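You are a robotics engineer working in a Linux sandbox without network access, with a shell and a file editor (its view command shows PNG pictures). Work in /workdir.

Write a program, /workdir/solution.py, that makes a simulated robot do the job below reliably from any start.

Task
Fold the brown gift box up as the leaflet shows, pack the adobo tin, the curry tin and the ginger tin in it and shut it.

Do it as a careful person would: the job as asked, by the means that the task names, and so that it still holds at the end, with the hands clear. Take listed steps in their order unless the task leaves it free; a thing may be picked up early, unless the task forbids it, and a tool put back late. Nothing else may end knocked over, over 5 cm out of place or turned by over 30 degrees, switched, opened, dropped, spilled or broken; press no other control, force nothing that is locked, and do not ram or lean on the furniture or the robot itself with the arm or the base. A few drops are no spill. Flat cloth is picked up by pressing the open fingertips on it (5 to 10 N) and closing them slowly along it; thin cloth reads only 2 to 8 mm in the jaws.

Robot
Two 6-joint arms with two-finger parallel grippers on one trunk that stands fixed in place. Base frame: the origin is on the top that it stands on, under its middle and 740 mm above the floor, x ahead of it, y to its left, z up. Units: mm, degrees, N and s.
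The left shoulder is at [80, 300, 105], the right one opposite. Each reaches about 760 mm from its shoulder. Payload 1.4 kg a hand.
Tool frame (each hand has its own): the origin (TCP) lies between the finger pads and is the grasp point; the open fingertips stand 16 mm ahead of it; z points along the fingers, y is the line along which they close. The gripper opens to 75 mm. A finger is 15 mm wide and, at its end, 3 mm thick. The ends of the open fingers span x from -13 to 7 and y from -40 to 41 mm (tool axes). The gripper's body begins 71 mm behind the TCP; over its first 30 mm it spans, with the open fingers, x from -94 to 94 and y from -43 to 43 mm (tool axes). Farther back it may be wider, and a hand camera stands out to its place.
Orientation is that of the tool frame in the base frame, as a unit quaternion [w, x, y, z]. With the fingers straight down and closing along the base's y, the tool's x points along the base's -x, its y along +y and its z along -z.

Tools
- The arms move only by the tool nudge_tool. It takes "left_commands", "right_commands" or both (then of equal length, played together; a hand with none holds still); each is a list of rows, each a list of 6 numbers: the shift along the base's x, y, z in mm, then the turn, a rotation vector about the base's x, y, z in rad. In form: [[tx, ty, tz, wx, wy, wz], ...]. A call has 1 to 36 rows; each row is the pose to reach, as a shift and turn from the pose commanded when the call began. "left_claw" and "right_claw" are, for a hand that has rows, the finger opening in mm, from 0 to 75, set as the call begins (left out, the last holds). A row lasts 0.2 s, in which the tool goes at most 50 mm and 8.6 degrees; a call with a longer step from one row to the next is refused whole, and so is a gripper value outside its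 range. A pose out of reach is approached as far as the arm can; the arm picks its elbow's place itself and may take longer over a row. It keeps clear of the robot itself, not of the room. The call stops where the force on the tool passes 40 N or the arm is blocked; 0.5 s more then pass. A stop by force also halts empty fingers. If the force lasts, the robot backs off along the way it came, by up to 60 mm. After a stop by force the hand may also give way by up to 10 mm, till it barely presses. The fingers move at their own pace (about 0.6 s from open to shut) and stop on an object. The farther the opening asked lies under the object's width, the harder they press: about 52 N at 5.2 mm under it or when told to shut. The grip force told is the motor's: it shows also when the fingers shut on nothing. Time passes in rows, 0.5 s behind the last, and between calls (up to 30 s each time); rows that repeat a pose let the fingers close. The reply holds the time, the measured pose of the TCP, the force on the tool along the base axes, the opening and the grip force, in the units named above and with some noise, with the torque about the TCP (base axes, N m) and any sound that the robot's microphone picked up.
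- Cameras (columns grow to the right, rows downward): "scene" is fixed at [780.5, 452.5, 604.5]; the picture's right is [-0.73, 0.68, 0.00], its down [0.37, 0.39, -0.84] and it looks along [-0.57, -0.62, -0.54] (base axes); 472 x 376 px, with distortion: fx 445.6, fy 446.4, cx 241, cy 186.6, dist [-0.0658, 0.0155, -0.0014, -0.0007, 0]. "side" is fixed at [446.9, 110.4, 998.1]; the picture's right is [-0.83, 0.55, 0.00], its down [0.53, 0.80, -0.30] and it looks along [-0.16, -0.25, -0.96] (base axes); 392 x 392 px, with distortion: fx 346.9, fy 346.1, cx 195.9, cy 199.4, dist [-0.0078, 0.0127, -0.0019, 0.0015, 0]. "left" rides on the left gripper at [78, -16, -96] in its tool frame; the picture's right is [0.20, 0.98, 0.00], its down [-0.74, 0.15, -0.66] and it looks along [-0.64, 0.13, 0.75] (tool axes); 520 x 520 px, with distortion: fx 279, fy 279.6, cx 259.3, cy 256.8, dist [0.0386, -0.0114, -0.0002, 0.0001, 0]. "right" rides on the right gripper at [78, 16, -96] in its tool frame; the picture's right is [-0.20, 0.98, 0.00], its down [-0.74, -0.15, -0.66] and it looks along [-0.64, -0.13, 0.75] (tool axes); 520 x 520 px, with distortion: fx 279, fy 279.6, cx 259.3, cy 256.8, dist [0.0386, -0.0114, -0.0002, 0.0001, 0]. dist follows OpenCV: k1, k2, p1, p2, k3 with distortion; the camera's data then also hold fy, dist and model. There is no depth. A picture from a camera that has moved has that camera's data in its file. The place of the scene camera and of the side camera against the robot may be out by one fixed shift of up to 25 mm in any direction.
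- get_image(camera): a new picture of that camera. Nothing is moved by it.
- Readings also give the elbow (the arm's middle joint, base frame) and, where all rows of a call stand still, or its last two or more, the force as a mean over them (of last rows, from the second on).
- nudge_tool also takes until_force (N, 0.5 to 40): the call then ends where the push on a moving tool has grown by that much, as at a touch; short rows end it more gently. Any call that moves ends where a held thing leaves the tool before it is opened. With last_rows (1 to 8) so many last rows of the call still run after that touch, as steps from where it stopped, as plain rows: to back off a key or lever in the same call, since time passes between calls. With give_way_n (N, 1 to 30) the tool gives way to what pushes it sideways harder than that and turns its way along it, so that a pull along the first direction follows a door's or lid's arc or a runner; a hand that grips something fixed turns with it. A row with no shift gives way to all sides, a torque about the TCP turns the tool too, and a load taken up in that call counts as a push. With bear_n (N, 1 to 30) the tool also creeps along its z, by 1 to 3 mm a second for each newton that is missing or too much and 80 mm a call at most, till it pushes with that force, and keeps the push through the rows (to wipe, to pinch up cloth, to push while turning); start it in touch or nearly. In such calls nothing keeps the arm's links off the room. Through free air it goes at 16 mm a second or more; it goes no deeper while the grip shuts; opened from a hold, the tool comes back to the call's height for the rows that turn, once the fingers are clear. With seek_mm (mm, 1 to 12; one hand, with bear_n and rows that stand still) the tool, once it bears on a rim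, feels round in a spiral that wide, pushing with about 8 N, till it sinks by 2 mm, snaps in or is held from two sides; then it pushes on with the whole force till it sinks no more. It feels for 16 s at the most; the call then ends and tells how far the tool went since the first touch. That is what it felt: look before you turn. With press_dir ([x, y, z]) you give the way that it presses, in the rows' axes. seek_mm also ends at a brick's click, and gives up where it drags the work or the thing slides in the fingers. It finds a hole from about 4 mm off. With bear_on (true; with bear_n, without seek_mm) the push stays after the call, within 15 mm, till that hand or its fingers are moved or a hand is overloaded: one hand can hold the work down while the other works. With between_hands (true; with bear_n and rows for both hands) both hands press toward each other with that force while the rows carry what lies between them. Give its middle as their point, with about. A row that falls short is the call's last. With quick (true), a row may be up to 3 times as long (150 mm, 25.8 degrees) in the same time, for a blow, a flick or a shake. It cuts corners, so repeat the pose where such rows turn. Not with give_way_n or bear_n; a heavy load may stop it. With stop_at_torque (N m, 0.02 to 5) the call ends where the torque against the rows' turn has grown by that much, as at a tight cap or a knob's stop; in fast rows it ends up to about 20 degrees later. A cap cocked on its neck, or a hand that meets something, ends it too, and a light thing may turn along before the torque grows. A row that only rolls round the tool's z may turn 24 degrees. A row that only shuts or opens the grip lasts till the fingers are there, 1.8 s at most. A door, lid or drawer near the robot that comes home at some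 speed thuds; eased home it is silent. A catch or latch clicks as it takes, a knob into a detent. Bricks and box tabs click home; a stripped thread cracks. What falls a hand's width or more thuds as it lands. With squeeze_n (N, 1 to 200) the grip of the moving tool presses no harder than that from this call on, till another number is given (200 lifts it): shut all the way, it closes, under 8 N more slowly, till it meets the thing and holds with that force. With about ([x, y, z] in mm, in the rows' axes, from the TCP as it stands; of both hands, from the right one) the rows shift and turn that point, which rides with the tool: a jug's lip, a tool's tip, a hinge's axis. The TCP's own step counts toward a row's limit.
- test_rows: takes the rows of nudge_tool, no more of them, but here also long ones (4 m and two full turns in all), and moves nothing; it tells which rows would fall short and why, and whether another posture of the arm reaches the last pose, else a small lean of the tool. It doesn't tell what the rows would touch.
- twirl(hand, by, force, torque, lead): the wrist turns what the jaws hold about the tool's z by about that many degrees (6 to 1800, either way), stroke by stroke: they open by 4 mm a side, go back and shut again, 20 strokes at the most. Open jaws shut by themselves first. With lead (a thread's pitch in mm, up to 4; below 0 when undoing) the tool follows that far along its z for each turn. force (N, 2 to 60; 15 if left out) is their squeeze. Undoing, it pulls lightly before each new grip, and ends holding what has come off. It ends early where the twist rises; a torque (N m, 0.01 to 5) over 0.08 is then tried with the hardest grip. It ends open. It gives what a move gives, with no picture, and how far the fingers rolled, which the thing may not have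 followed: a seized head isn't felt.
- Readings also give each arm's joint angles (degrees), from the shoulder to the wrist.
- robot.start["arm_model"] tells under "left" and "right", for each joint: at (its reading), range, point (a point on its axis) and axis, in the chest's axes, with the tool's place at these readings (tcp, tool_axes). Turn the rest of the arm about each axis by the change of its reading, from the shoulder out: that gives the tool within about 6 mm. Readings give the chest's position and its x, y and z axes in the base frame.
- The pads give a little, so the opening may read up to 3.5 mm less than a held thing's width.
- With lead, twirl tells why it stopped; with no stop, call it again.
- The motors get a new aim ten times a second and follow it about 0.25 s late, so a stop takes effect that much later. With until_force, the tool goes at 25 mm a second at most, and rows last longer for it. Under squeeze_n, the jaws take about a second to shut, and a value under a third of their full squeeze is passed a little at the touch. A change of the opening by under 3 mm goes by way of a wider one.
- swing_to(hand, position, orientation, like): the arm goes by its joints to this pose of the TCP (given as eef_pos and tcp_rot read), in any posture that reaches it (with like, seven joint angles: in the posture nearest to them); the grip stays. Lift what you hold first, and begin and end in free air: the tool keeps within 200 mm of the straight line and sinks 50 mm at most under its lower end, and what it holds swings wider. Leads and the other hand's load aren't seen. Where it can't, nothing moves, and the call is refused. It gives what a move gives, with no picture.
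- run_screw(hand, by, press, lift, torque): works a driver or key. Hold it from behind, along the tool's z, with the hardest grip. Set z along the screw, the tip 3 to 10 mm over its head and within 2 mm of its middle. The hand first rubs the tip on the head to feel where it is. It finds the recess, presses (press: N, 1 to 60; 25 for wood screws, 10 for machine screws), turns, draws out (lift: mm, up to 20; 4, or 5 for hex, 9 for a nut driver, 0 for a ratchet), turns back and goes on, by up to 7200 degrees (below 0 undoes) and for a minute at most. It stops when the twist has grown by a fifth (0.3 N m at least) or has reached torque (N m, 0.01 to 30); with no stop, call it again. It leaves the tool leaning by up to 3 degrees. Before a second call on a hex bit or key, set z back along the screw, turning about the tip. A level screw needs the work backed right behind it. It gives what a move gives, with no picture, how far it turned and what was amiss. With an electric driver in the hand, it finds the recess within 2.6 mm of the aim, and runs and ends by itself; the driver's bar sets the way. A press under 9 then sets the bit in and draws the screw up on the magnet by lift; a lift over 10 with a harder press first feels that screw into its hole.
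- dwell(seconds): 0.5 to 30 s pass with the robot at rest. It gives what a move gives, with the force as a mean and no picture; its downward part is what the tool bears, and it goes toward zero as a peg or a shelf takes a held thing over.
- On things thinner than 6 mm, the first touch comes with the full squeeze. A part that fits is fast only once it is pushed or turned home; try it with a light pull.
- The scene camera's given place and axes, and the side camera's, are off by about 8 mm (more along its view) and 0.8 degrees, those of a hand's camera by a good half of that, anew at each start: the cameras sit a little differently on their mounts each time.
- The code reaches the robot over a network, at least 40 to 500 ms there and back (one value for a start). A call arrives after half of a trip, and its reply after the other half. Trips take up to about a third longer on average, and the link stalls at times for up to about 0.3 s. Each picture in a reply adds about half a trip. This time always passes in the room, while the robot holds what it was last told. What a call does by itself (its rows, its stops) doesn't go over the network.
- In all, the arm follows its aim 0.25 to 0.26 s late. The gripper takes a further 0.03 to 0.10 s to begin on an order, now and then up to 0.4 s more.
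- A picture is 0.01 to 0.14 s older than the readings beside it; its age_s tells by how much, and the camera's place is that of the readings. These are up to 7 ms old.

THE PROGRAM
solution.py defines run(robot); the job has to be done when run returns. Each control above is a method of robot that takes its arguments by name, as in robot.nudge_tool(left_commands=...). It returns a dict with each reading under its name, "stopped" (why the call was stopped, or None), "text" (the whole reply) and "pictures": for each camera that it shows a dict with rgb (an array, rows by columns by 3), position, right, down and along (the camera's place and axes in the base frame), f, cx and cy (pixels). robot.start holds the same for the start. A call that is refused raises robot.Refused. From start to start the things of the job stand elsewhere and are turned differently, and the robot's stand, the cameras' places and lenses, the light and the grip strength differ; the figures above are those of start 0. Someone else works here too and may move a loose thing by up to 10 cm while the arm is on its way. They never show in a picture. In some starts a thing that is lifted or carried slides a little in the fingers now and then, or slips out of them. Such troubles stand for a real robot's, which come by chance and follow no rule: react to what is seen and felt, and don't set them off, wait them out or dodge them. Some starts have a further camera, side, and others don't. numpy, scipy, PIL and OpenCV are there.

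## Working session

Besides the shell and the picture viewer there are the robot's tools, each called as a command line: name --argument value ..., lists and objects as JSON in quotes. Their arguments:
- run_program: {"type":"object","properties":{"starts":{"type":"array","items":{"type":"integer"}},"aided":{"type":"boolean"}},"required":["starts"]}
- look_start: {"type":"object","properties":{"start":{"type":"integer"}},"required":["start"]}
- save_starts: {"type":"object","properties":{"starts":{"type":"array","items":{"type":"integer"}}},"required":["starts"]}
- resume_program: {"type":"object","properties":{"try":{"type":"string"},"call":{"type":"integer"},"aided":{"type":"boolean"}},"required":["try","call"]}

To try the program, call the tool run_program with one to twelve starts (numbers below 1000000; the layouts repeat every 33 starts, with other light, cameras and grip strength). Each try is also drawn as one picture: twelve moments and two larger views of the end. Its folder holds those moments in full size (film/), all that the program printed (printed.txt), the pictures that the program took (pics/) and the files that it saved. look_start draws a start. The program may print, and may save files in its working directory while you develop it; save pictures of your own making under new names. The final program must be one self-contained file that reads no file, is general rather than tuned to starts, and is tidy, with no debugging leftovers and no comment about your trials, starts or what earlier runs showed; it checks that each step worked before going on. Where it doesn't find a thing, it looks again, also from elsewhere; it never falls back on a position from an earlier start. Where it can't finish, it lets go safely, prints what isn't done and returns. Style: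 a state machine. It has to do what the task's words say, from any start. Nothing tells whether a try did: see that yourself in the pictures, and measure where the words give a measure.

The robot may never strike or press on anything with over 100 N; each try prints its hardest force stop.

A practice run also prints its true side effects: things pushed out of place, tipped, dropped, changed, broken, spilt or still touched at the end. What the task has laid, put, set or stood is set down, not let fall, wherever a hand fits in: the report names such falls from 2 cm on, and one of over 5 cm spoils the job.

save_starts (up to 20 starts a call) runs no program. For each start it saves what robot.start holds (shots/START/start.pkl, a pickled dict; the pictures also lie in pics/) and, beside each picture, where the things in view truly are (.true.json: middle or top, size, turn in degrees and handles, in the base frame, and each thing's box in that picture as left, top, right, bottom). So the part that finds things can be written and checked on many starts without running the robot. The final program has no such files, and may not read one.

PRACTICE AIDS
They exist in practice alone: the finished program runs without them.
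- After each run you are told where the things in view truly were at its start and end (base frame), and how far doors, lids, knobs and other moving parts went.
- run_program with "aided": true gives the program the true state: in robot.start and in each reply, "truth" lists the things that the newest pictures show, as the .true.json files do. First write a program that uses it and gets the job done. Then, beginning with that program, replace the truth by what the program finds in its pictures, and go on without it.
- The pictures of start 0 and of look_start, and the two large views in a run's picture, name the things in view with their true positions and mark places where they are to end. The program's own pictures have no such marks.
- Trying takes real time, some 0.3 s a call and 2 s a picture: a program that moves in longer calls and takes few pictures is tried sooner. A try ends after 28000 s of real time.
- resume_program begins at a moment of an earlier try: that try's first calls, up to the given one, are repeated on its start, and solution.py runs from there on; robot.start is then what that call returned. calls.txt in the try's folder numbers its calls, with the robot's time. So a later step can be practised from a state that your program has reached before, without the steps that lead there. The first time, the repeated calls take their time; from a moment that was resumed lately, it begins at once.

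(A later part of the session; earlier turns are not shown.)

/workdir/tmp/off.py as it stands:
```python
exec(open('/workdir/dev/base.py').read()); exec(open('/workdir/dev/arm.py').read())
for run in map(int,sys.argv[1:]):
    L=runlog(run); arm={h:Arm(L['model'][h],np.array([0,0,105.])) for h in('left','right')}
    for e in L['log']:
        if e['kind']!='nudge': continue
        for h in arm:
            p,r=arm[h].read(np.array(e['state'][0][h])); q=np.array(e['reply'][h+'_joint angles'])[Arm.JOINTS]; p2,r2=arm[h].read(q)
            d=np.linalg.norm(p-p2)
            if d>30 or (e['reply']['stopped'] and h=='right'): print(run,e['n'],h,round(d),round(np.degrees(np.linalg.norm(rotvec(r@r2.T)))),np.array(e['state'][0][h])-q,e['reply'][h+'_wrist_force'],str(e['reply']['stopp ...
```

```bash
cd /workdir; ls
```

```text
dev
pics
runs
shots
solution.py
start0
tmp
```

```bash
cd /workdir; cat dev/xlib.py; cat dev/p2.py
```

```text
import pickle
np.set_printoptions(suppress=True, precision=1, linewidth=200)
HANDS = ("left", "right")
TIP = np.array([0, 0, 16.])
KP = np.array([80, 80, 80, 10, 10, 10.])
FOOT = {"left": np.array([60, 300, 0.]), "right": np.array([60, -300, 0.])}
def radial(h, p): return unit((p - FOOT[h]) * [1, 1, 0])
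BAND = np.array([0.35, 1.05, 0.85, 0.75, 0.7, 0.75])
CAL = {'right': [1.47, -0.12, 1.0, 2.63, 3.02, -1.03, 18.63, 2.54, -1.07, -0.46, -0.63, 0.93, 0.42, -2.54, 0.0], 'left': [-0.44, 0.39, 0.34, 1.38, 0.18, 0.33, 6.51, -1.42, -1.58, 0.35, -0.65, -0.71, 0.08, -1.63, -0.0]}


def blend(a, b, t):
    return a[0] + (b[0] - a[0]) * t, Rotation.from_rotvec(rotvec(b[1] @ a[1].T) * t).as_matrix() @ a[1]


def six(f):
    return np.r_[f, np.zeros(6 - len(f))]


class Unreachable(Exception):
    pass


class X:
    def __init__(self, robot, state=None, model=None):
        self.robot = robot
        self.now = robot.start
        self.model = model or robot.start["arm_model"]
        self.arm = {h: Arm(self.model[h], np.array([0, 0, 105.])) for h in HANDS}
        for h in HANDS:
            self.arm[h].error = np.array(CAL[h])
        self.truth, self.log, self.n = {}, [], 0
        self.take(robot.start)
        self.sent = {h: self.q(h) for h in HANDS}
        self.goal = {h: self.q(h) for h in HANDS}
        self.lead = {h: np.zeros(6) for h in HANDS}
        self.push = {h: np.zeros(3) for h in HANDS}
        if state:
            self.sent, self.goal, self.lead, self.push = ({h: np.array(v) for h, v in d.items()} for d in state[:4])
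            self.n = state[4]
            self.truth = state[5] if len(state) > 5 else {}

    def take(self, reply):
        if "left_eef_pos" in reply:
            self.now = reply
        for t in reply.get("truth", []) or []:
            self.truth[t["name"].replace("brown gift box ", "")] = t
        return reply

    def q(self, h):
        return np.array(self.now[h + "_joint angles"], float)[Arm.JOINTS]

    def pose(self, h):
        return self.arm[h].true(self.q(h))

    def aim(self, h):
        return self.arm[h].true(self.goal[h])

    def force(self, h):
        return np.array(self.now[h + "_wrist_force"], float)

    def send(self, cmds, claws=None, **kw):
        n = max(len(c) for c in cmds.values())
        cmds = {h: np.array([self.sent[h]] + (list(c) + [c[-1]] * n)[:n]) for h, c in cmds.items()}
        parts = np.ones(n)
        for h, c in cmds.items():
            p, r = self.arm[h].read(c)
            parts = np.maximum(parts, np.ceil(np.maximum(np.linalg.norm(np.diff(p, axis=0), axis=1) / 46, Rotation.from_matrix(r[1:] @ r[:-1].transpose(0, 2, 1)).magnitude() / 0.14)))
        cmds = {h: [c[i] + (c[i + 1] - c[i]) * (j + 1) / parts[i] for i in range(n) for j in range(int(parts[i]))] for h, c in cmds.items()}
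        n = int(parts.sum())
        for i in range(0, n, 36):
            args, ends = dict(kw), {}
            for h, c in cmds.items():
                c = np.array((list(c) + [c[-1]] * n)[i:min(n, i + 36)])
                p0, r0 = self.arm[h].read(self.sent[h])
                p, r = self.arm[h].read(c)
                args[h + "_commands"] = np.c_[p - p0, Rotation.from_matrix(r @ r0.T).as_rotvec()].tolist()
                ends[h] = c[-1]
                if claws and h in claws and i == 0:
                    args[h + "_claw"] = claws[h]
            reply = self.take(self.robot.nudge_tool(**args))
            self.sent.update(ends)
            extra = [l for l in reply["text"].split("\n") if any(w in l for w in ("short", "sound", "click", "thud", "heard", "micro"))]
            if extra: print("   !!", self.n + 1, [e[-110:] for e in extra])
            if reply["stopped"]:
                print("STOPPED", self.n + 1, reply["stopped"])
                for h in cmds:
                    self.sent[h] = self.goal[h] = self.q(h); self.lead[h] = np.zeros(6); self.push[h] = np.zeros(3)
            self.note("nudge", reply)
            if reply["stopped"] and "until_force" not in kw:
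                self.pic("side", "scene"); print(self.state()); raise Unreachable("stopped")
            if reply["stopped"]:
                break
        return reply

    def relax(self, h, force=None):
        q = self.q(h)
        self.goal[h], self.push[h], self.lead[h] = q, six(force if force is not None else [0, 0, 0]), np.zeros(6)
        q = q + self.bend(h, q, self.push[h])
        self.send({h: [self.sent[h] + (q - self.sent[h]) * t for t in (0.34, 0.67, 1)]})

    def dwell(self, seconds):
        self.note("dwell", self.take(self.robot.dwell(seconds=seconds)))

    def note(self, kind, reply):
        self.n += 1
        self.log.append({"kind": kind, "n": self.n, "state": [{h: v.tolist() for h, v in d.items()} for d in (self.sent, self.goal, self.lead, self.push)] + [self.n, dict(self.truth)],
                         "reply": {k: v for k, v in reply.items() if k != "pictures"}})

    def bend(self, h, q, force):
        if not np.any(force):
            return np.zeros(6)
        p, r = self.arm[h].true(q + np.vstack([np.zeros(6), np.eye(6) * 0.01]))
        tip = p + r @ TIP
        jac = np.c_[(tip[1:] - tip[0]) / 1000, Rotation.from_matrix(r[1:] @ r[0].T).as_rotvec()] / math.radians(0.01)
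        return np.degrees(jac @ six(force) / KP)

    def playq(self, paths, claws=None, hold=2, comp=3, **kw):
        cmds = {}
        for h, qs in paths.items():
            lead, last, out = self.lead[h], self.goal[h] + self.bend(h, self.goal[h], self.push[h]), []
            for q in qs:
                self.goal[h], self.push[h] = q[:6], (q[6:] if len(q) > 6 else self.push[h])
                q = self.goal[h] + self.bend(h, self.goal[h], self.push[h])
                lead = np.clip(lead + comp * (q - last), np.minimum(-BAND, lead), np.maximum(BAND, lead))
                last = q
                out.append(q + lead)
            cmds[h] = out + out[-1:] * hold
            self.lead[h] = lead
        return self.send(cmds, claws, **kw)

    def ik(self, h, pose):
        q, room = self.arm[h].solve(np.array(pose[0], float), pose[1])
        if room < 3:
            raise Unreachable(f"{h} {pose[0]} z={pose[1][:, 2]} q={q} room={room:.1f}")
        return q

    def route(self, h, poses, mm=25, deg=5):
        out, a, fa = [], self.aim(h), six(self.push[h])
        for b in poses:
            fb = six(b[2]) if len(b) > 2 else np.zeros(6)
            b = (np.array(b[0], float), b[1])
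            n = max(1, math.ceil(np.linalg.norm(b[0] - a[0]) / mm), math.ceil(np.degrees(np.linalg.norm(rotvec(b[1] @ a[1].T))) / deg), math.ceil(np.linalg.norm((fb - fa)[:3]) / 3))
            out += [np.r_[self.ik(h, blend(a, b, (i + 1) / n)), fa + (fb - fa) * (i + 1) / n] for i in range(n)]
            a, fa = b, fb
        return out

    def jroute(self, h, qb):
        qa, n = self.goal[h], 1
        while True:
            qs = qa + (qb - qa) * np.linspace(0, 1, n + 1)[:, None]
            p, r = self.arm[h].true(qs)
            if np.linalg.norm(np.diff(p, axis=0), axis=1).max() < 30 and Rotation.from_matrix(r[1:] @ r[:-1].transpose(0, 2, 1)).magnitude().max() < 0.085:
                return list(qs[1:])
            n += 1 + n // 4

    def go(self, h, *poses, mm=25, deg=5, claw=None, **kw):
        return self.playq({h: self.route(h, poses, mm, deg)}, None if claw is None else {h: claw}, **kw)

    def fly(self, h, pose, claw=None):
        return self.playq({h: self.jroute(h, self.ik(h, pose))}, None if claw is None else {h: claw})

    def both(self, left, right, mm=25, deg=5, claws=None, **kw):
        return self.playq({"left": self.route("left", left, mm, deg), "right": self.route("right", right, mm, deg)}, claws, **kw)

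    def by(self, h, d, **kw):
        p, r = self.aim(h)
        return self.go(h, (p + np.array(d, float), r), **kw)

    def claw(self, h, gap, rows=4, **kw):
        return self.playq({h: [self.goal[h]] * rows}, {h: gap}, **kw)

    def settle(self, h, times=1):
        for _ in range(times):
            q = self.q(h); e = self.goal[h] - q; lead = self.sent[h] - q
            cmd = np.where(abs(e) < 0.12, self.sent[h], np.where(e * lead > 0.5 * BAND * abs(e), self.sent[h] + e, self.goal[h] + np.sign(e) * BAND * 0.9))
            self.lead[h] = cmd - self.goal[h]
            self.send({h: [cmd] * 3})

    def pic(self, *cams):
        for cam in cams:
            reply = self.take(self.robot.get_image(camera=cam))
            self.note("pic " + cam, reply)
        return View(reply["pictures"][cam])

    def save(self):
        pickle.dump({"log": self.log, "model": self.model, "start": {k: v for k, v in self.robot.start.items() if k != "pictures"}}, open("log.pkl", "wb"))

    def show(self, tag, h, tip=(0, 0, 16)):
        p, r = self.pose(h); a, ar = self.aim(h); c, B = self.box()
        p, a = p + r @ tip, a + ar @ tip
        print(f"{self.n} {tag} {h[0]} tip={B.T @ (p - c)} err={B.T @ (p - a)} rot={np.degrees(B.T @ rotvec(r @ ar.T)).round()} gap={self.now[h + '_finger_gap']:.0f}", self.state())

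    def state(self):
        b = self.truth["brown gift box"]
        short = lambda k: "".join(w[0] for w in k.split())
        return f"box {b['centre'][0]:.0f},{b['centre'][1]:.0f},{b['centre'][2]:.0f} y{b['yaw']:.0f} t{b['tilt']} " + " ".join(f"{short(k)}={t['now']:.0f}" for k, t in sorted(self.truth.items()) if "now" in t and abs(t["now"]) > 0.5)

    def box(self):
        b = self.truth["brown gift box"]
        yaw = math.radians(b["yaw"])
        f = np.array([math.sin(yaw), -math.cos(yaw), 0])
        return np.array([*b["centre"][:2], 0.0]), np.column_stack([f, np.cross(UP, f), UP])

    def P(self, f, u, z):
        c, B = self.box()
        return c + B @ [f, u, z]


def run(robot):
    x = X(robot, *RESUME) if "RESUME" in globals() else X(robot)
    try:
        main(x)
    except Unreachable as e:
        print("UNREACHABLE", e)
    finally:
        x.save()


def hold(x, h, f, u, lean=0.4, force=15, toward=None):
    p = x.P(f, u, 3); rad = radial(h, p); R = tool_axes(-UP + lean * (rad if toward is None else toward), -rad); p = p - R @ TIP
    x.fly(h, (p + UP * 90, R), claw=0); x.go(h, (p + UP * 12, R)); x.go(h, (p, R), (p, R, -UP * force), mm=6)

cosd = lambda a: math.cos(math.radians(a)); sind = lambda a: math.sin(math.radians(a))
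def at(p, R, F=(0, 0, 0), tip=TIP, M=(0, 0, 0)):
    F = np.array(F, float)
    return p - R @ tip, R, np.r_[F, np.cross(R @ (np.array(tip) - TIP), F) / 1000 + M]
def S(x, tag, h, cams=("side",)): x.pic(*cams); x.show(tag, h)

def drag(x, h, loc, to, yaw, N=5, mu=0.7):
    c, B = x.box(); f, u = B[:, 0], B[:, 1]
    R = tool_axes(-UP, -u); p = x.P(*loc, 4)
    turn = rot(UP, yaw - x.truth["brown gift box"]["yaw"]); p2 = np.r_[to, 0] + turn @ (p - c); d = unit(p2 - p)
    x.fly(h, at(p + UP * 40, R)[:2], claw=75); x.go(h, at(p + UP * 8, R)); x.go(h, at(p, R, -UP * N), mm=6); S(x, "pressed", h)
    x.go(h, at(p + 10 * d, R, (d * mu - UP) * N), at(p2, turn @ R, (d * mu - UP) * N), mm=15); S(x, "dragged", h)
    x.go(h, at(p2, turn @ R), at(p2 + UP * 40, turn @ R)); S(x, "up", h)

def span(x, h, U, t0, t1, a=6, sq=8, N=12, side=-1, pics=(), gap=66, release=True):
    c, B = x.box(); f, u = B[:, 0], B[:, 1]
    def T(t, z, n, gap=75):
        R = tool_axes(-UP * cosd(t) + f * sind(t), side * u)
        s = -np.sign(R[:, 1] @ f)
        return at(c + B @ [64 - a, U, z], R, -UP * n, (0, s * (gap / 2), 16))
    x.fly(h, T(5, 65, 0)[:2], claw=75); x.go(h, T(0, 14, 0)); x.go(h, T(t0, 5, 0), T(t0, 4, N), mm=5)
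    S(x, "press", h, ("side",) + pics)
    x.go(h, T(t0, 4, N, gap), claw=0, squeeze_n=sq, hold=1)
    x.go(h, T((t0 + t1) / 2, 4, N, gap), deg=7, hold=1); S(x, "half", h, ("side",) + pics)
    x.go(h, T(t1, 4, N, gap), deg=7); S(x, "tilted", h, ("side",) + pics)
    if release:
        x.go(h, T(t1, 4, N, 75), claw=75)
        x.go(h, T(t1, 4, 0), T(10, 70, 0), deg=7); S(x, "off", h)

def frame(cx, cy, yaw):
    f = np.array([sind(yaw), -cosd(yaw), 0]); return np.array([cx, cy, 0.]), np.column_stack([f, np.cross(UP, f), UP])

def wallpose(c, B, U, sk, side, th=0, w=90, lift=0, F=(0, 0, 0), where=None, r=34):
    d = B @ [cosd(w), 0, sind(w)]
    p = c + B @ [-64 + 128 * cosd(th), U, 2 + 128 * sind(th) + lift] + r * d
    F = B @ np.array(F, float)
    M = np.zeros(3) if where is None else np.cross(c + B @ where - p, F) / 1000
    return at(p, tool_axes(-d * cosd(sk) + B[:, 1] * sind(sk), side * B[:, 1]), F, M=M)

def regrip(x, h, U, sk, side, r=34, fly=False):
    c, B = x.box(); a = x.truth["front wall"]["now"]; out = B[:, 0] * max(0, 64 * cosd(a) - 25)
    p, R, _ = wallpose(c, B, U, sk, side, r=r); low = UP * 64 * (sind(a) - 1)
    if fly: x.fly(h, (p + out - R[:, 2] * 55, R), claw=75)
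    else: x.go(h, (p + out - R[:, 2] * 55, R), claw=75)
    x.go(h, (p + out + low, R), mm=12)
    x.go(h, wallpose(c, B, U, sk, side, r=r, F=(0, 0, -3)), claw=0, squeeze_n=200, mm=6, hold=4)

def stand(x, h, c, B, U, sk, side, wait=30):
    def T(th, w, Mf, back=False):
        Mb = 5 * min(th, max(27, .47 * th)) if not back else 5 * max(0, th - 82)
        s = 55; N = max(Mb / s, 1 if back else 3)
        if th == 0: return wallpose(c, B, U, sk, side, th, w, F=(0, 0, -4), where=(64 - Mf / 4, U, 0))
        k = np.clip((128 * cosd(th) + s - Mf / N) / max(1, 128 * sind(th)), -0.5, 0.6)
        s = Mf / N + k * 128 * sind(th) - 128 * cosd(th)
        return wallpose(c, B, U, sk, side, th, w, F=(-k * N, 0, -N), where=(-64 - s, U, 0))
    for part in (((0, 120, 270), (0, 145, 340)), ((15, 160, 340), (30, 172, 330), (45, 175, 270)), ((60, 175, 200), (75, 175, 120)), ((90, 170, 20), (110, 160, -120)), ((130, 152, -135), (145, 150, -140))):
        x.go(h, *[T(*p) for p in part], mm=15); S(x, str(part[-1]), h, ("side", "scene"))
    x.dwell(wait); S(x, "held", h)
    x.go(h, *[T(th, w, 0, True) for th, w in ((130, 150), (110, 150), (90, 140), (60, 125), (30, 105), (10, 95))], wallpose(c, B, U, sk, side), mm=15); S(x, "down", h, ("side", "scene"))

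def earpose(c, B, sg, e, sk, w=0, r=38, a=30, lift=0, F=(0, 0, 0), M=(0, 0, 0), shift=0):
    f, u = B[:, 0], B[:, 1]; W = rot(u, -w); o = sg * u
    d = W @ (o * cosd(e) + UP * sind(e)); al = W @ f
    p = c + 64 * f + 2 * UP + al * a + o * (100 + shift) + d * r + UP * lift
    R = tool_axes(-d * cosd(sk) + al * sind(sk), -al)
    return at(p, R, B @ np.array(F, float), (0, 0, 0), B @ np.array(M, float))
def lean_pose(p, direction, degrees, xdir): 
    return tool_axes(-UP * cosd(degrees) + unit(direction) * sind(degrees), xdir)
```

```bash
cd /workdir; cat dev/e17.py dev/e18.py dev/e19.py dev/e20.py; cat dev/mk.sh dev/rs.sh; cat dev/off.py
```

```text
def earpose(c, B, sg, e, sk, w=0, r=38, a=30, lift=0, F=(0, 0, 0), M=(0, 0, 0), shift=0):
    f, u = B[:, 0], B[:, 1]; W = rot(u, -w); o = sg * u
    d = W @ (o * cosd(e) + UP * sind(e)); al = W @ f
    p = c + 64 * f + 2 * UP + al * a + o * (100 + shift) + d * r + UP * lift
    R = tool_axes(-d * cosd(sk) + al * sind(sk), -al)
    return at(p, R, B @ np.array(F, float), (0, 0, 0), B @ np.array(M, float))
def main(x):
    x.pic("side"); h = "right"; sg = -1; sk = 30
    x.by(h, [0, 0, 30])
    drag(x, h, (-20, 0), (400, -217), 93, N=14)
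    c, B = x.box()
    x.fly(h, earpose(c, B, sg, 45, sk, shift=45, lift=40)[:2], claw=60)
    x.go(h, earpose(c, B, sg, 45, sk, shift=45, lift=-6), earpose(c, B, sg, 45, sk, lift=-4), mm=12); S(x, "under", h, ("side", "scene", h))
    x.go(h, earpose(c, B, sg, 45, sk), claw=0, squeeze_n=200, hold=4); S(x, "grip", h, ("side", "scene", h))
    c2, B2 = frame(345, -230, 90)
    x.go(h, earpose(c, B, sg, 70, sk, lift=6), earpose(c2, B2, sg, 90, sk, lift=6), earpose(c2, B2, sg, 90, sk, F=(0, 0, -2)), mm=15); S(x, "back", h, ("side", "scene"))
    for w in (30, 55):
        x.go(h, *[earpose(c2, B2, sg, 90, sk, v, F=(0, 0, -3), M=(0, -0.3, 0)) for v in (w - 18, w)], mm=15); S(x, f"w{w}", h, ("side", "scene"))
    x.relax(h); x.claw(h, 30)
    p, R = x.aim(h); x.go(h, (p - R[:, 2] * 50 + UP * 20, R)); S(x, "off", h, ("side", "scene"))
def main(x):
    x.pic("side"); h = "right"; sg = -1
    c, B = x.box(); c2, B2 = frame(325, -220, 90)
    p, R = x.pose(h); x.relax(h); x.go(h, (p + c2 - c, R), mm=15); x.relax(h); x.claw(h, 20); S(x, "open", h)
    c, B = x.box(); sk = -5
    x.go(h, earpose(c, B, sg, 80, sk, r=34, a=26), claw=30)
    x.go(h, earpose(c, B, sg, 80, sk, r=34, a=26), claw=0, hold=4); S(x, "regrip", h)
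    for w in (30, 62):
        x.go(h, *[earpose(c, B, sg, 85, sk, v, r=34, a=26, F=(0, 0, -3), M=(0, -0.5, 0)) for v in (w - 16, w)], mm=15); S(x, f"w{w}", h, ("side", "scene"))
    x.relax(h); x.claw(h, 30)
    p, R = x.aim(h); x.go(h, (p - R[:, 2] * 45 + UP * 20, R), (p + np.array([-30, -100, 130]), tool_axes(-UP + B[:, 0] * .3, -B[:, 0]))); S(x, "off", h, ("side", "scene"))
    g = "left"; x.by(g, [0, 0, 40])
    regrip(x, g, 55, -38, 1, fly=True); S(x, "F grip", g, ("side", "scene", g))
def main(x):
    x.pic("side"); h = "right"; g = "left"; U = 55; sk = -38
    c, B = x.box(); p, R, _ = wallpose(c, B, U, sk, 1)
    x.fly(g, (p + np.array([-40, 120, 130]), R), claw=75)
    regrip(x, g, U, sk, 1); S(x, "F grip", g, ("side", "scene", g))
    c, B = x.box(); c2, B2 = frame(350, -205, 90); f, u = B2[:, 0], B2[:, 1]
    x.go(g, wallpose(c, B, U, sk, 1, lift=6), wallpose(c2, B2, U, sk, 1, lift=6), wallpose(c2, B2, U, sk, 1), mm=12); S(x, "moved", g)
    c, B = x.box(); f, u = B[:, 0], B[:, 1]
    R = lean_pose(0, u, 20, -u - 0.0 * f); p = x.P(-112, -50, 3)
    x.fly(h, at(p + UP * 70, R)[:2], claw=0); x.go(h, at(p + UP * 10, R), at(p, R), at(p, R, -UP * 15), mm=15); S(x, "N press", h, ("side", "scene"))
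    T = lambda th, w, F=(0, 0, 0): wallpose(c, B, U, sk, 1, th, w, F=F)
    x.go(g, T(0, 90), T(20, 100), T(45, 110), mm=15); S(x, "45", g, ("side", "scene"))
    x.go(g, T(70, 120, (0, 0, -2)), T(88, 125, (-2, 0, -6)), mm=15); S(x, "88", g, ("side", "scene"))
    x.go(h, at(p, R), at(p + UP * 30 - u * 20, R), at(p + UP * 130 - u * 170, R)); S(x, "N off", h)
    x.go(g, T(110, 132, (-2, 0, -7)), T(125, 140, (-1, 0, -7)), T(140, 150, (0, 0, -6)), mm=15); S(x, "140", g, ("side", "scene"))
    x.dwell(30)
    x.go(g, T(120, 135, (0, 0, -3)), T(90, 120, (0, 0, -1)), T(60, 110), T(30, 100), T(0, 90), mm=15); S(x, "down", g, ("side", "scene"))
def main(x):
    x.pic("side"); h = "right"; g = "left"; U = 55; sk = -38
    c, B = x.box(); f, u = B[:, 0], B[:, 1]
    R = tool_axes(-UP + 0.36 * u + 0.2 * f, -u); p = x.P(-102, -50, 3)
    x.fly(h, at(p + UP * 70, R)[:2], claw=0); x.go(h, at(p + UP * 10, R), at(p, R), at(p, R, -UP * 15), mm=15); S(x, "N press", h, ("side",))
    T = lambda th, w, F=(0, 0, 0), s=0: wallpose(c + f * s, B, U, sk, 1, th, w, F=F)
    x.go(g, T(0, 90), T(20, 90), T(45, 90, (-2, 0, -1)), T(70, 92, (-3.5, 0, -4)), T(92, 105, (-3, 0, -12)), mm=15); S(x, "92", g, ("side", "scene"))
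    x.go(h, at(p, R), at(p - R[:, 2] * 30, R), at(p + UP * 90 - u * 170 - f * 10, tool_axes(R[:, 2], -u - f))); S(x, "N off", h)
    s = 415 - (c[0] - 64)
    x.go(g, T(105, 118, (-1, 0, -10)), T(115, 128, (1, 0, -6), s * .2), T(120, 132, (1, 0, -5), s * .9), mm=15); S(x, "120", g, ("side", "scene"))
    x.go(g, T(135, 145, (0, 0, -5), s), T(150, 157, (0, 0, -5), s), mm=15); S(x, "150", g, ("side", "scene"))
    x.dwell(30)
    x.go(g, T(125, 140, (0, 0, -2), s), T(90, 120, (0, 0, -1), s), T(60, 100, (0, 0, -1), s - 64), T(30, 90, (0, 0, -1), s - 111), T(0, 90, (0, 0, -4), s - 128), mm=15); S(x, "down", g, ("side", "scene"))
#!/bin/bash
cd /workdir; cat dev/kin.py dev/cam.py dev/arm.py dev/xlib.py "$@" > solution.py; python3 -c "import ast;ast.parse(open('solution.py').read())"
#!/bin/bash
# rs.sh RUN CALL files... : solution.py that resumes after that call
cd /workdir; r=$1; n=$2; shift 2; dev/mk.sh "$@"
python3 - $r $n <<'EOP'
import sys,glob,pickle
d=glob.glob(f'runs/{int(sys.argv[1]):03d}_*')[0]; L=pickle.load(open(d+'/log.pkl','rb')); n=int(sys.argv[2])
e=[e for e in L['log'] if e['n']==n][0]; assert 'pic' not in e['kind'],e['kind']
open('solution.py','a').write(f"\nRESUME = ({e['state']!r}, {L['model']!r})\n"); print(d,n,e['kind'])
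EOP
exec(open('/workdir/dev/base.py').read()); exec(open('/workdir/dev/arm.py').read())
TIP=np.array([0,0,16.])
exec(open('/workdir/dev/p2.py').read())
_m=shot(24)['arm_model']; ARM={h:Arm(_m[h],np.array([0,0,105.])) for h in ('left','right')}
def room(h,*poses): return min(float(ARM[h].solve(np.array(p[0],float),p[1])[1]) for p in poses)
```

```bash
cd /workdir; ls start0/pics shots/24 shots/24/pics tmp; cat dev/kin.py dev/cam.py dev/arm.py
```

```text
shots/24:
pics
start.pkl

shots/24/pics:
000_left.json
000_left.png
000_left.true.json
000_right.json
000_right.png
000_right.true.json
000_scene.json
000_scene.png
000_scene.true.json
000_side.json
000_side.png
000_side.true.json

start0/pics:
000_left.json
000_left.png
000_right.json
000_right.png
000_scene.json
000_scene.png
000_side.json
000_side.png

tmp:
a.png
an1.py
an2.py
an3.py
b.png
fit0.pkl
fit0.py
fit1.pkl
fit1.py
fit2.py
free.py
lay.py
m_scene0.png
m_scene1.png
m_side0.png
m_side1.png
off.py
reach.py
s1.py
s2.py
s3.py
stiff.py
up.py
import math
import numpy as np
from scipy.spatial.transform import Rotation

UP = np.array([0.0, 0.0, 1.0])


def unit(v):
    v = np.asarray(v, float)
    return v / np.linalg.norm(v)


def rot(axis, degrees):
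    return Rotation.from_rotvec(unit(axis) * math.radians(degrees)).as_matrix()


def rotvec(matrix):
    return Rotation.from_matrix(matrix).as_rotvec()


def quat_matrix(q):
    return Rotation.from_quat([q[1], q[2], q[3], q[0]]).as_matrix()


def matrix_quat(matrix):
    x, y, z, w = Rotation.from_matrix(matrix).as_quat()
    return [float(w), float(x), float(y), float(z)]


def tool_axes(z, x):
    """The tool's orientation with its fingers along z and its camera side toward x."""
    z = unit(z)
    x = unit(np.asarray(x, float) - z * np.dot(x, z))
    return np.column_stack([x, np.cross(z, x), z])


class Chain:
    """One arm's kinematics, from the robot's own model."""
    JOINTS = (0, 1, 3, 4, 5, 6)

    def __init__(self, model, chest):
        self.at = np.array([model["at"][i] for i in self.JOINTS], float)
        self.range = np.array([model["range"][i] for i in self.JOINTS], float)
        self.point = np.array([model["point"][i] for i in self.JOINTS], float) + chest
        self.axis = np.array([unit(model["axis"][i]) for i in self.JOINTS])
        self.tcp = np.array(model["tcp"], float) + chest
        self.tool = Rotation.from_matrix(np.array(model["tool_axes"], float).T).as_matrix()

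    def forward(self, q):
        turn, shift = np.eye(3), np.zeros(3)
        points, axes = [], []
        for i in range(6):
            points.append(turn @ self.point[i] + shift)
            axes.append(turn @ self.axis[i])
            step = rot(axes[-1], q[i] - self.at[i])
            turn, shift = step @ turn, step @ (shift - points[-1]) + points[-1]
        return turn @ self.tcp + shift, turn @ self.tool, np.array(points), np.array(axes)

    def inverse(self, p, r, q=None):
        q = (self.at if q is None else np.array(q, float)).copy()
        for _ in range(60):
            fp, fr, points, axes = self.forward(q)
            error = np.r_[p - fp, 200 * rotvec(r @ fr.T)]
            if np.linalg.norm(error) < 0.05:
                break
            jac = np.vstack([np.cross(axes, fp - points).T, 200 * axes.T])
            step = np.degrees(np.linalg.solve(jac.T @ jac + 20 * np.eye(6), jac.T @ error))
            q = np.clip(q + step * min(1, 20 / max(1e-9, abs(step).max())), *self.range.T)
        return q, float(np.linalg.norm(error))
import cv2


class View:
    """A picture with its camera model."""

    def __init__(self, picture):
        self.rgb = np.ascontiguousarray(picture["rgb"])
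        self.place = np.array(picture["position"], float)
        axes = np.column_stack([picture["right"], picture["down"], picture["along"]])
        self.axes = Rotation.from_matrix(axes).as_matrix()
        self.matrix = np.array([[picture["f"], 0, picture["cx"]],
                                [0, picture.get("fy", picture["f"]), picture["cy"]], [0, 0, 1.0]])
        self.dist = np.array(picture.get("dist", np.zeros(5)), float)

    def project(self, points):
        local = (np.asarray(points, float) - self.place) @ self.axes
        depth = np.maximum(local[..., 2], 1.0)
        x, y = local[..., 0] / depth, local[..., 1] / depth
        r2 = np.minimum(x * x + y * y, 2.5)
        k1, k2, p1, p2, k3 = self.dist
        gain = 1 + r2 * (k1 + r2 * (k2 + r2 * k3))
        xd = x * gain + 2 * p1 * x * y + p2 * (r2 + 2 * x * x)
        yd = y * gain + 2 * p2 * x * y + p1 * (r2 + 2 * y * y)
        return np.stack([self.matrix[0, 0] * xd + self.matrix[0, 2], self.matrix[1, 1] * yd + self.matrix[1, 2]], -1)

    def rays(self, pixels):
        flat = cv2.undistortPoints(np.asarray(pixels, float).reshape(-1, 1, 2), self.matrix, self.dist)[:, 0]
        return np.column_stack([flat, np.ones(len(flat))]) @ self.axes.T

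    def on_plane(self, pixels, z):
        rays = self.rays(pixels)
        return self.place + rays * ((z - self.place[2]) / rays[:, 2])[:, None]


def turn_about(index, radians):
    """Rotations about a coordinate axis, one for each angle."""
    radians = np.asarray(radians, float)
    out = np.zeros(radians.shape + (3, 3))
    a, b = (index + 1) % 3, (index + 2) % 3
    out[..., index, index] = 1
    out[..., a, a] = out[..., b, b] = np.cos(radians)
    out[..., b, a] = np.sin(radians)
    out[..., a, b] = -out[..., b, a]
    return out


class Arm:
    """Closed-form kinematics of one arm, as it is read and, with the calibration, as it truly stands."""
    JOINTS = [0, 1, 3, 4, 5, 6]
    STRAIGHT = np.array([0, 0, 90, 0, 90, 0.0])
    TOOL = np.array([[0, 0, 1], [0, 1, 0], [-1, 0, 0.0]])

    def __init__(self, model, chest):
        at = np.array(model["at"], float)[self.JOINTS]
        self.limits = np.array(model["range"], float)[self.JOINTS]
        points = np.vstack([np.array(model["point"], float)[self.JOINTS], model["tcp"]]) + chest
        axes = np.array(model["axis"], float)[self.JOINTS]
        for i in range(6):
            step = rot(axes[i], self.STRAIGHT[i] - at[i])
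            points[i:] = (points[i:] - points[i]) @ step.T + points[i]
            axes[i:] = axes[i:] @ step.T
        self.sign = np.sign(axes[range(6), [2, 1, 1, 1, 2, 0]])
        self.foot = points[0] * [1, 1, 0]
        flat = (points - self.foot) * [1, 0, 1]
        wrist = np.array([flat[4, 0], 0, flat[5, 2]])
        self.shoulder = flat[1]
        self.links = np.array([flat[2] - flat[1], flat[3] - flat[2], wrist - flat[3], flat[6] - wrist])
        self.error = np.zeros(15)

    def chain(self, q, error=None):
        """The tool's place and axes, and the shoulder, elbow, forearm end and wrist, for joint readings q."""
        error = self.error if error is None else error
        a = np.radians((np.asarray(q, float) + error[:6] - self.STRAIGHT) * self.sign)
        frame = turn_about(0, math.radians(error[9])) @ turn_about(1, math.radians(error[10])) @ turn_about(2, a[..., 0])
        points = [self.foot + error[6:9] + frame @ self.shoulder]
        for i in range(3):
            frame = frame @ turn_about(1, a[..., i + 1])
            points.append(points[-1] + frame @ self.links[i])
        frame = frame @ turn_about(2, a[..., 4]) @ turn_about(0, a[..., 5])
        axes = frame @ self.TOOL
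        return points[-1] + frame @ self.links[3] + axes @ error[11:14], axes, np.stack(points, -2)

    def true(self, q):
        return self.chain(q)[:2]

    def read(self, q):
        return self.chain(q, np.zeros(15))[:2]

    def solve(self, place, axes, error=None):
        """Joint readings for a tool pose, and the room in degrees that they leave to the limits."""
        error = self.error if error is None else error
        lean = turn_about(0, math.radians(error[9])) @ turn_about(1, math.radians(error[10]))
        wrist = (place - axes @ (error[11:14] + self.TOOL.T @ self.links[3]) - self.foot - error[6:9]) @ lean
        yaw = np.arctan2(wrist[..., 1], wrist[..., 0])
        frame = turn_about(2, -yaw) @ lean.T @ axes @ self.TOOL.T
        side = np.arcsin(np.clip(frame[..., 1, 0], -1, 1))
        pitch = np.arctan2(-frame[..., 2, 0], frame[..., 0, 0])
        roll = np.arctan2(-frame[..., 1, 2], frame[..., 1, 1])
        pitch = np.where(pitch < -2, pitch + 2 * np.pi, pitch)
        upper, fore, last = self.links[:3, 0] + 1j * self.links[:3, 2]
        span = (np.hypot(wrist[..., 0], wrist[..., 1]) - self.shoulder[0] + 1j * (wrist[..., 2] - self.shoulder[2])
                - last * np.exp(-1j * pitch))
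        cosine = (abs(span) ** 2 - abs(upper) ** 2 - abs(fore) ** 2) / (2 * abs(upper) * abs(fore))
        elbow = np.arccos(np.clip(cosine, -1, 1)) + np.angle(fore / upper)
        lift = -np.angle(span / (upper + fore * np.exp(-1j * elbow)))
        a = np.stack([yaw, lift, elbow, pitch - lift - elbow, side, roll], -1)
        q = np.degrees(a) * self.sign + self.STRAIGHT - error[:6]
        room = np.minimum(q - self.limits[:, 0], self.limits[:, 1] - q).min(-1)
        return q, np.minimum(room, 200 * (0.97 - cosine))
```

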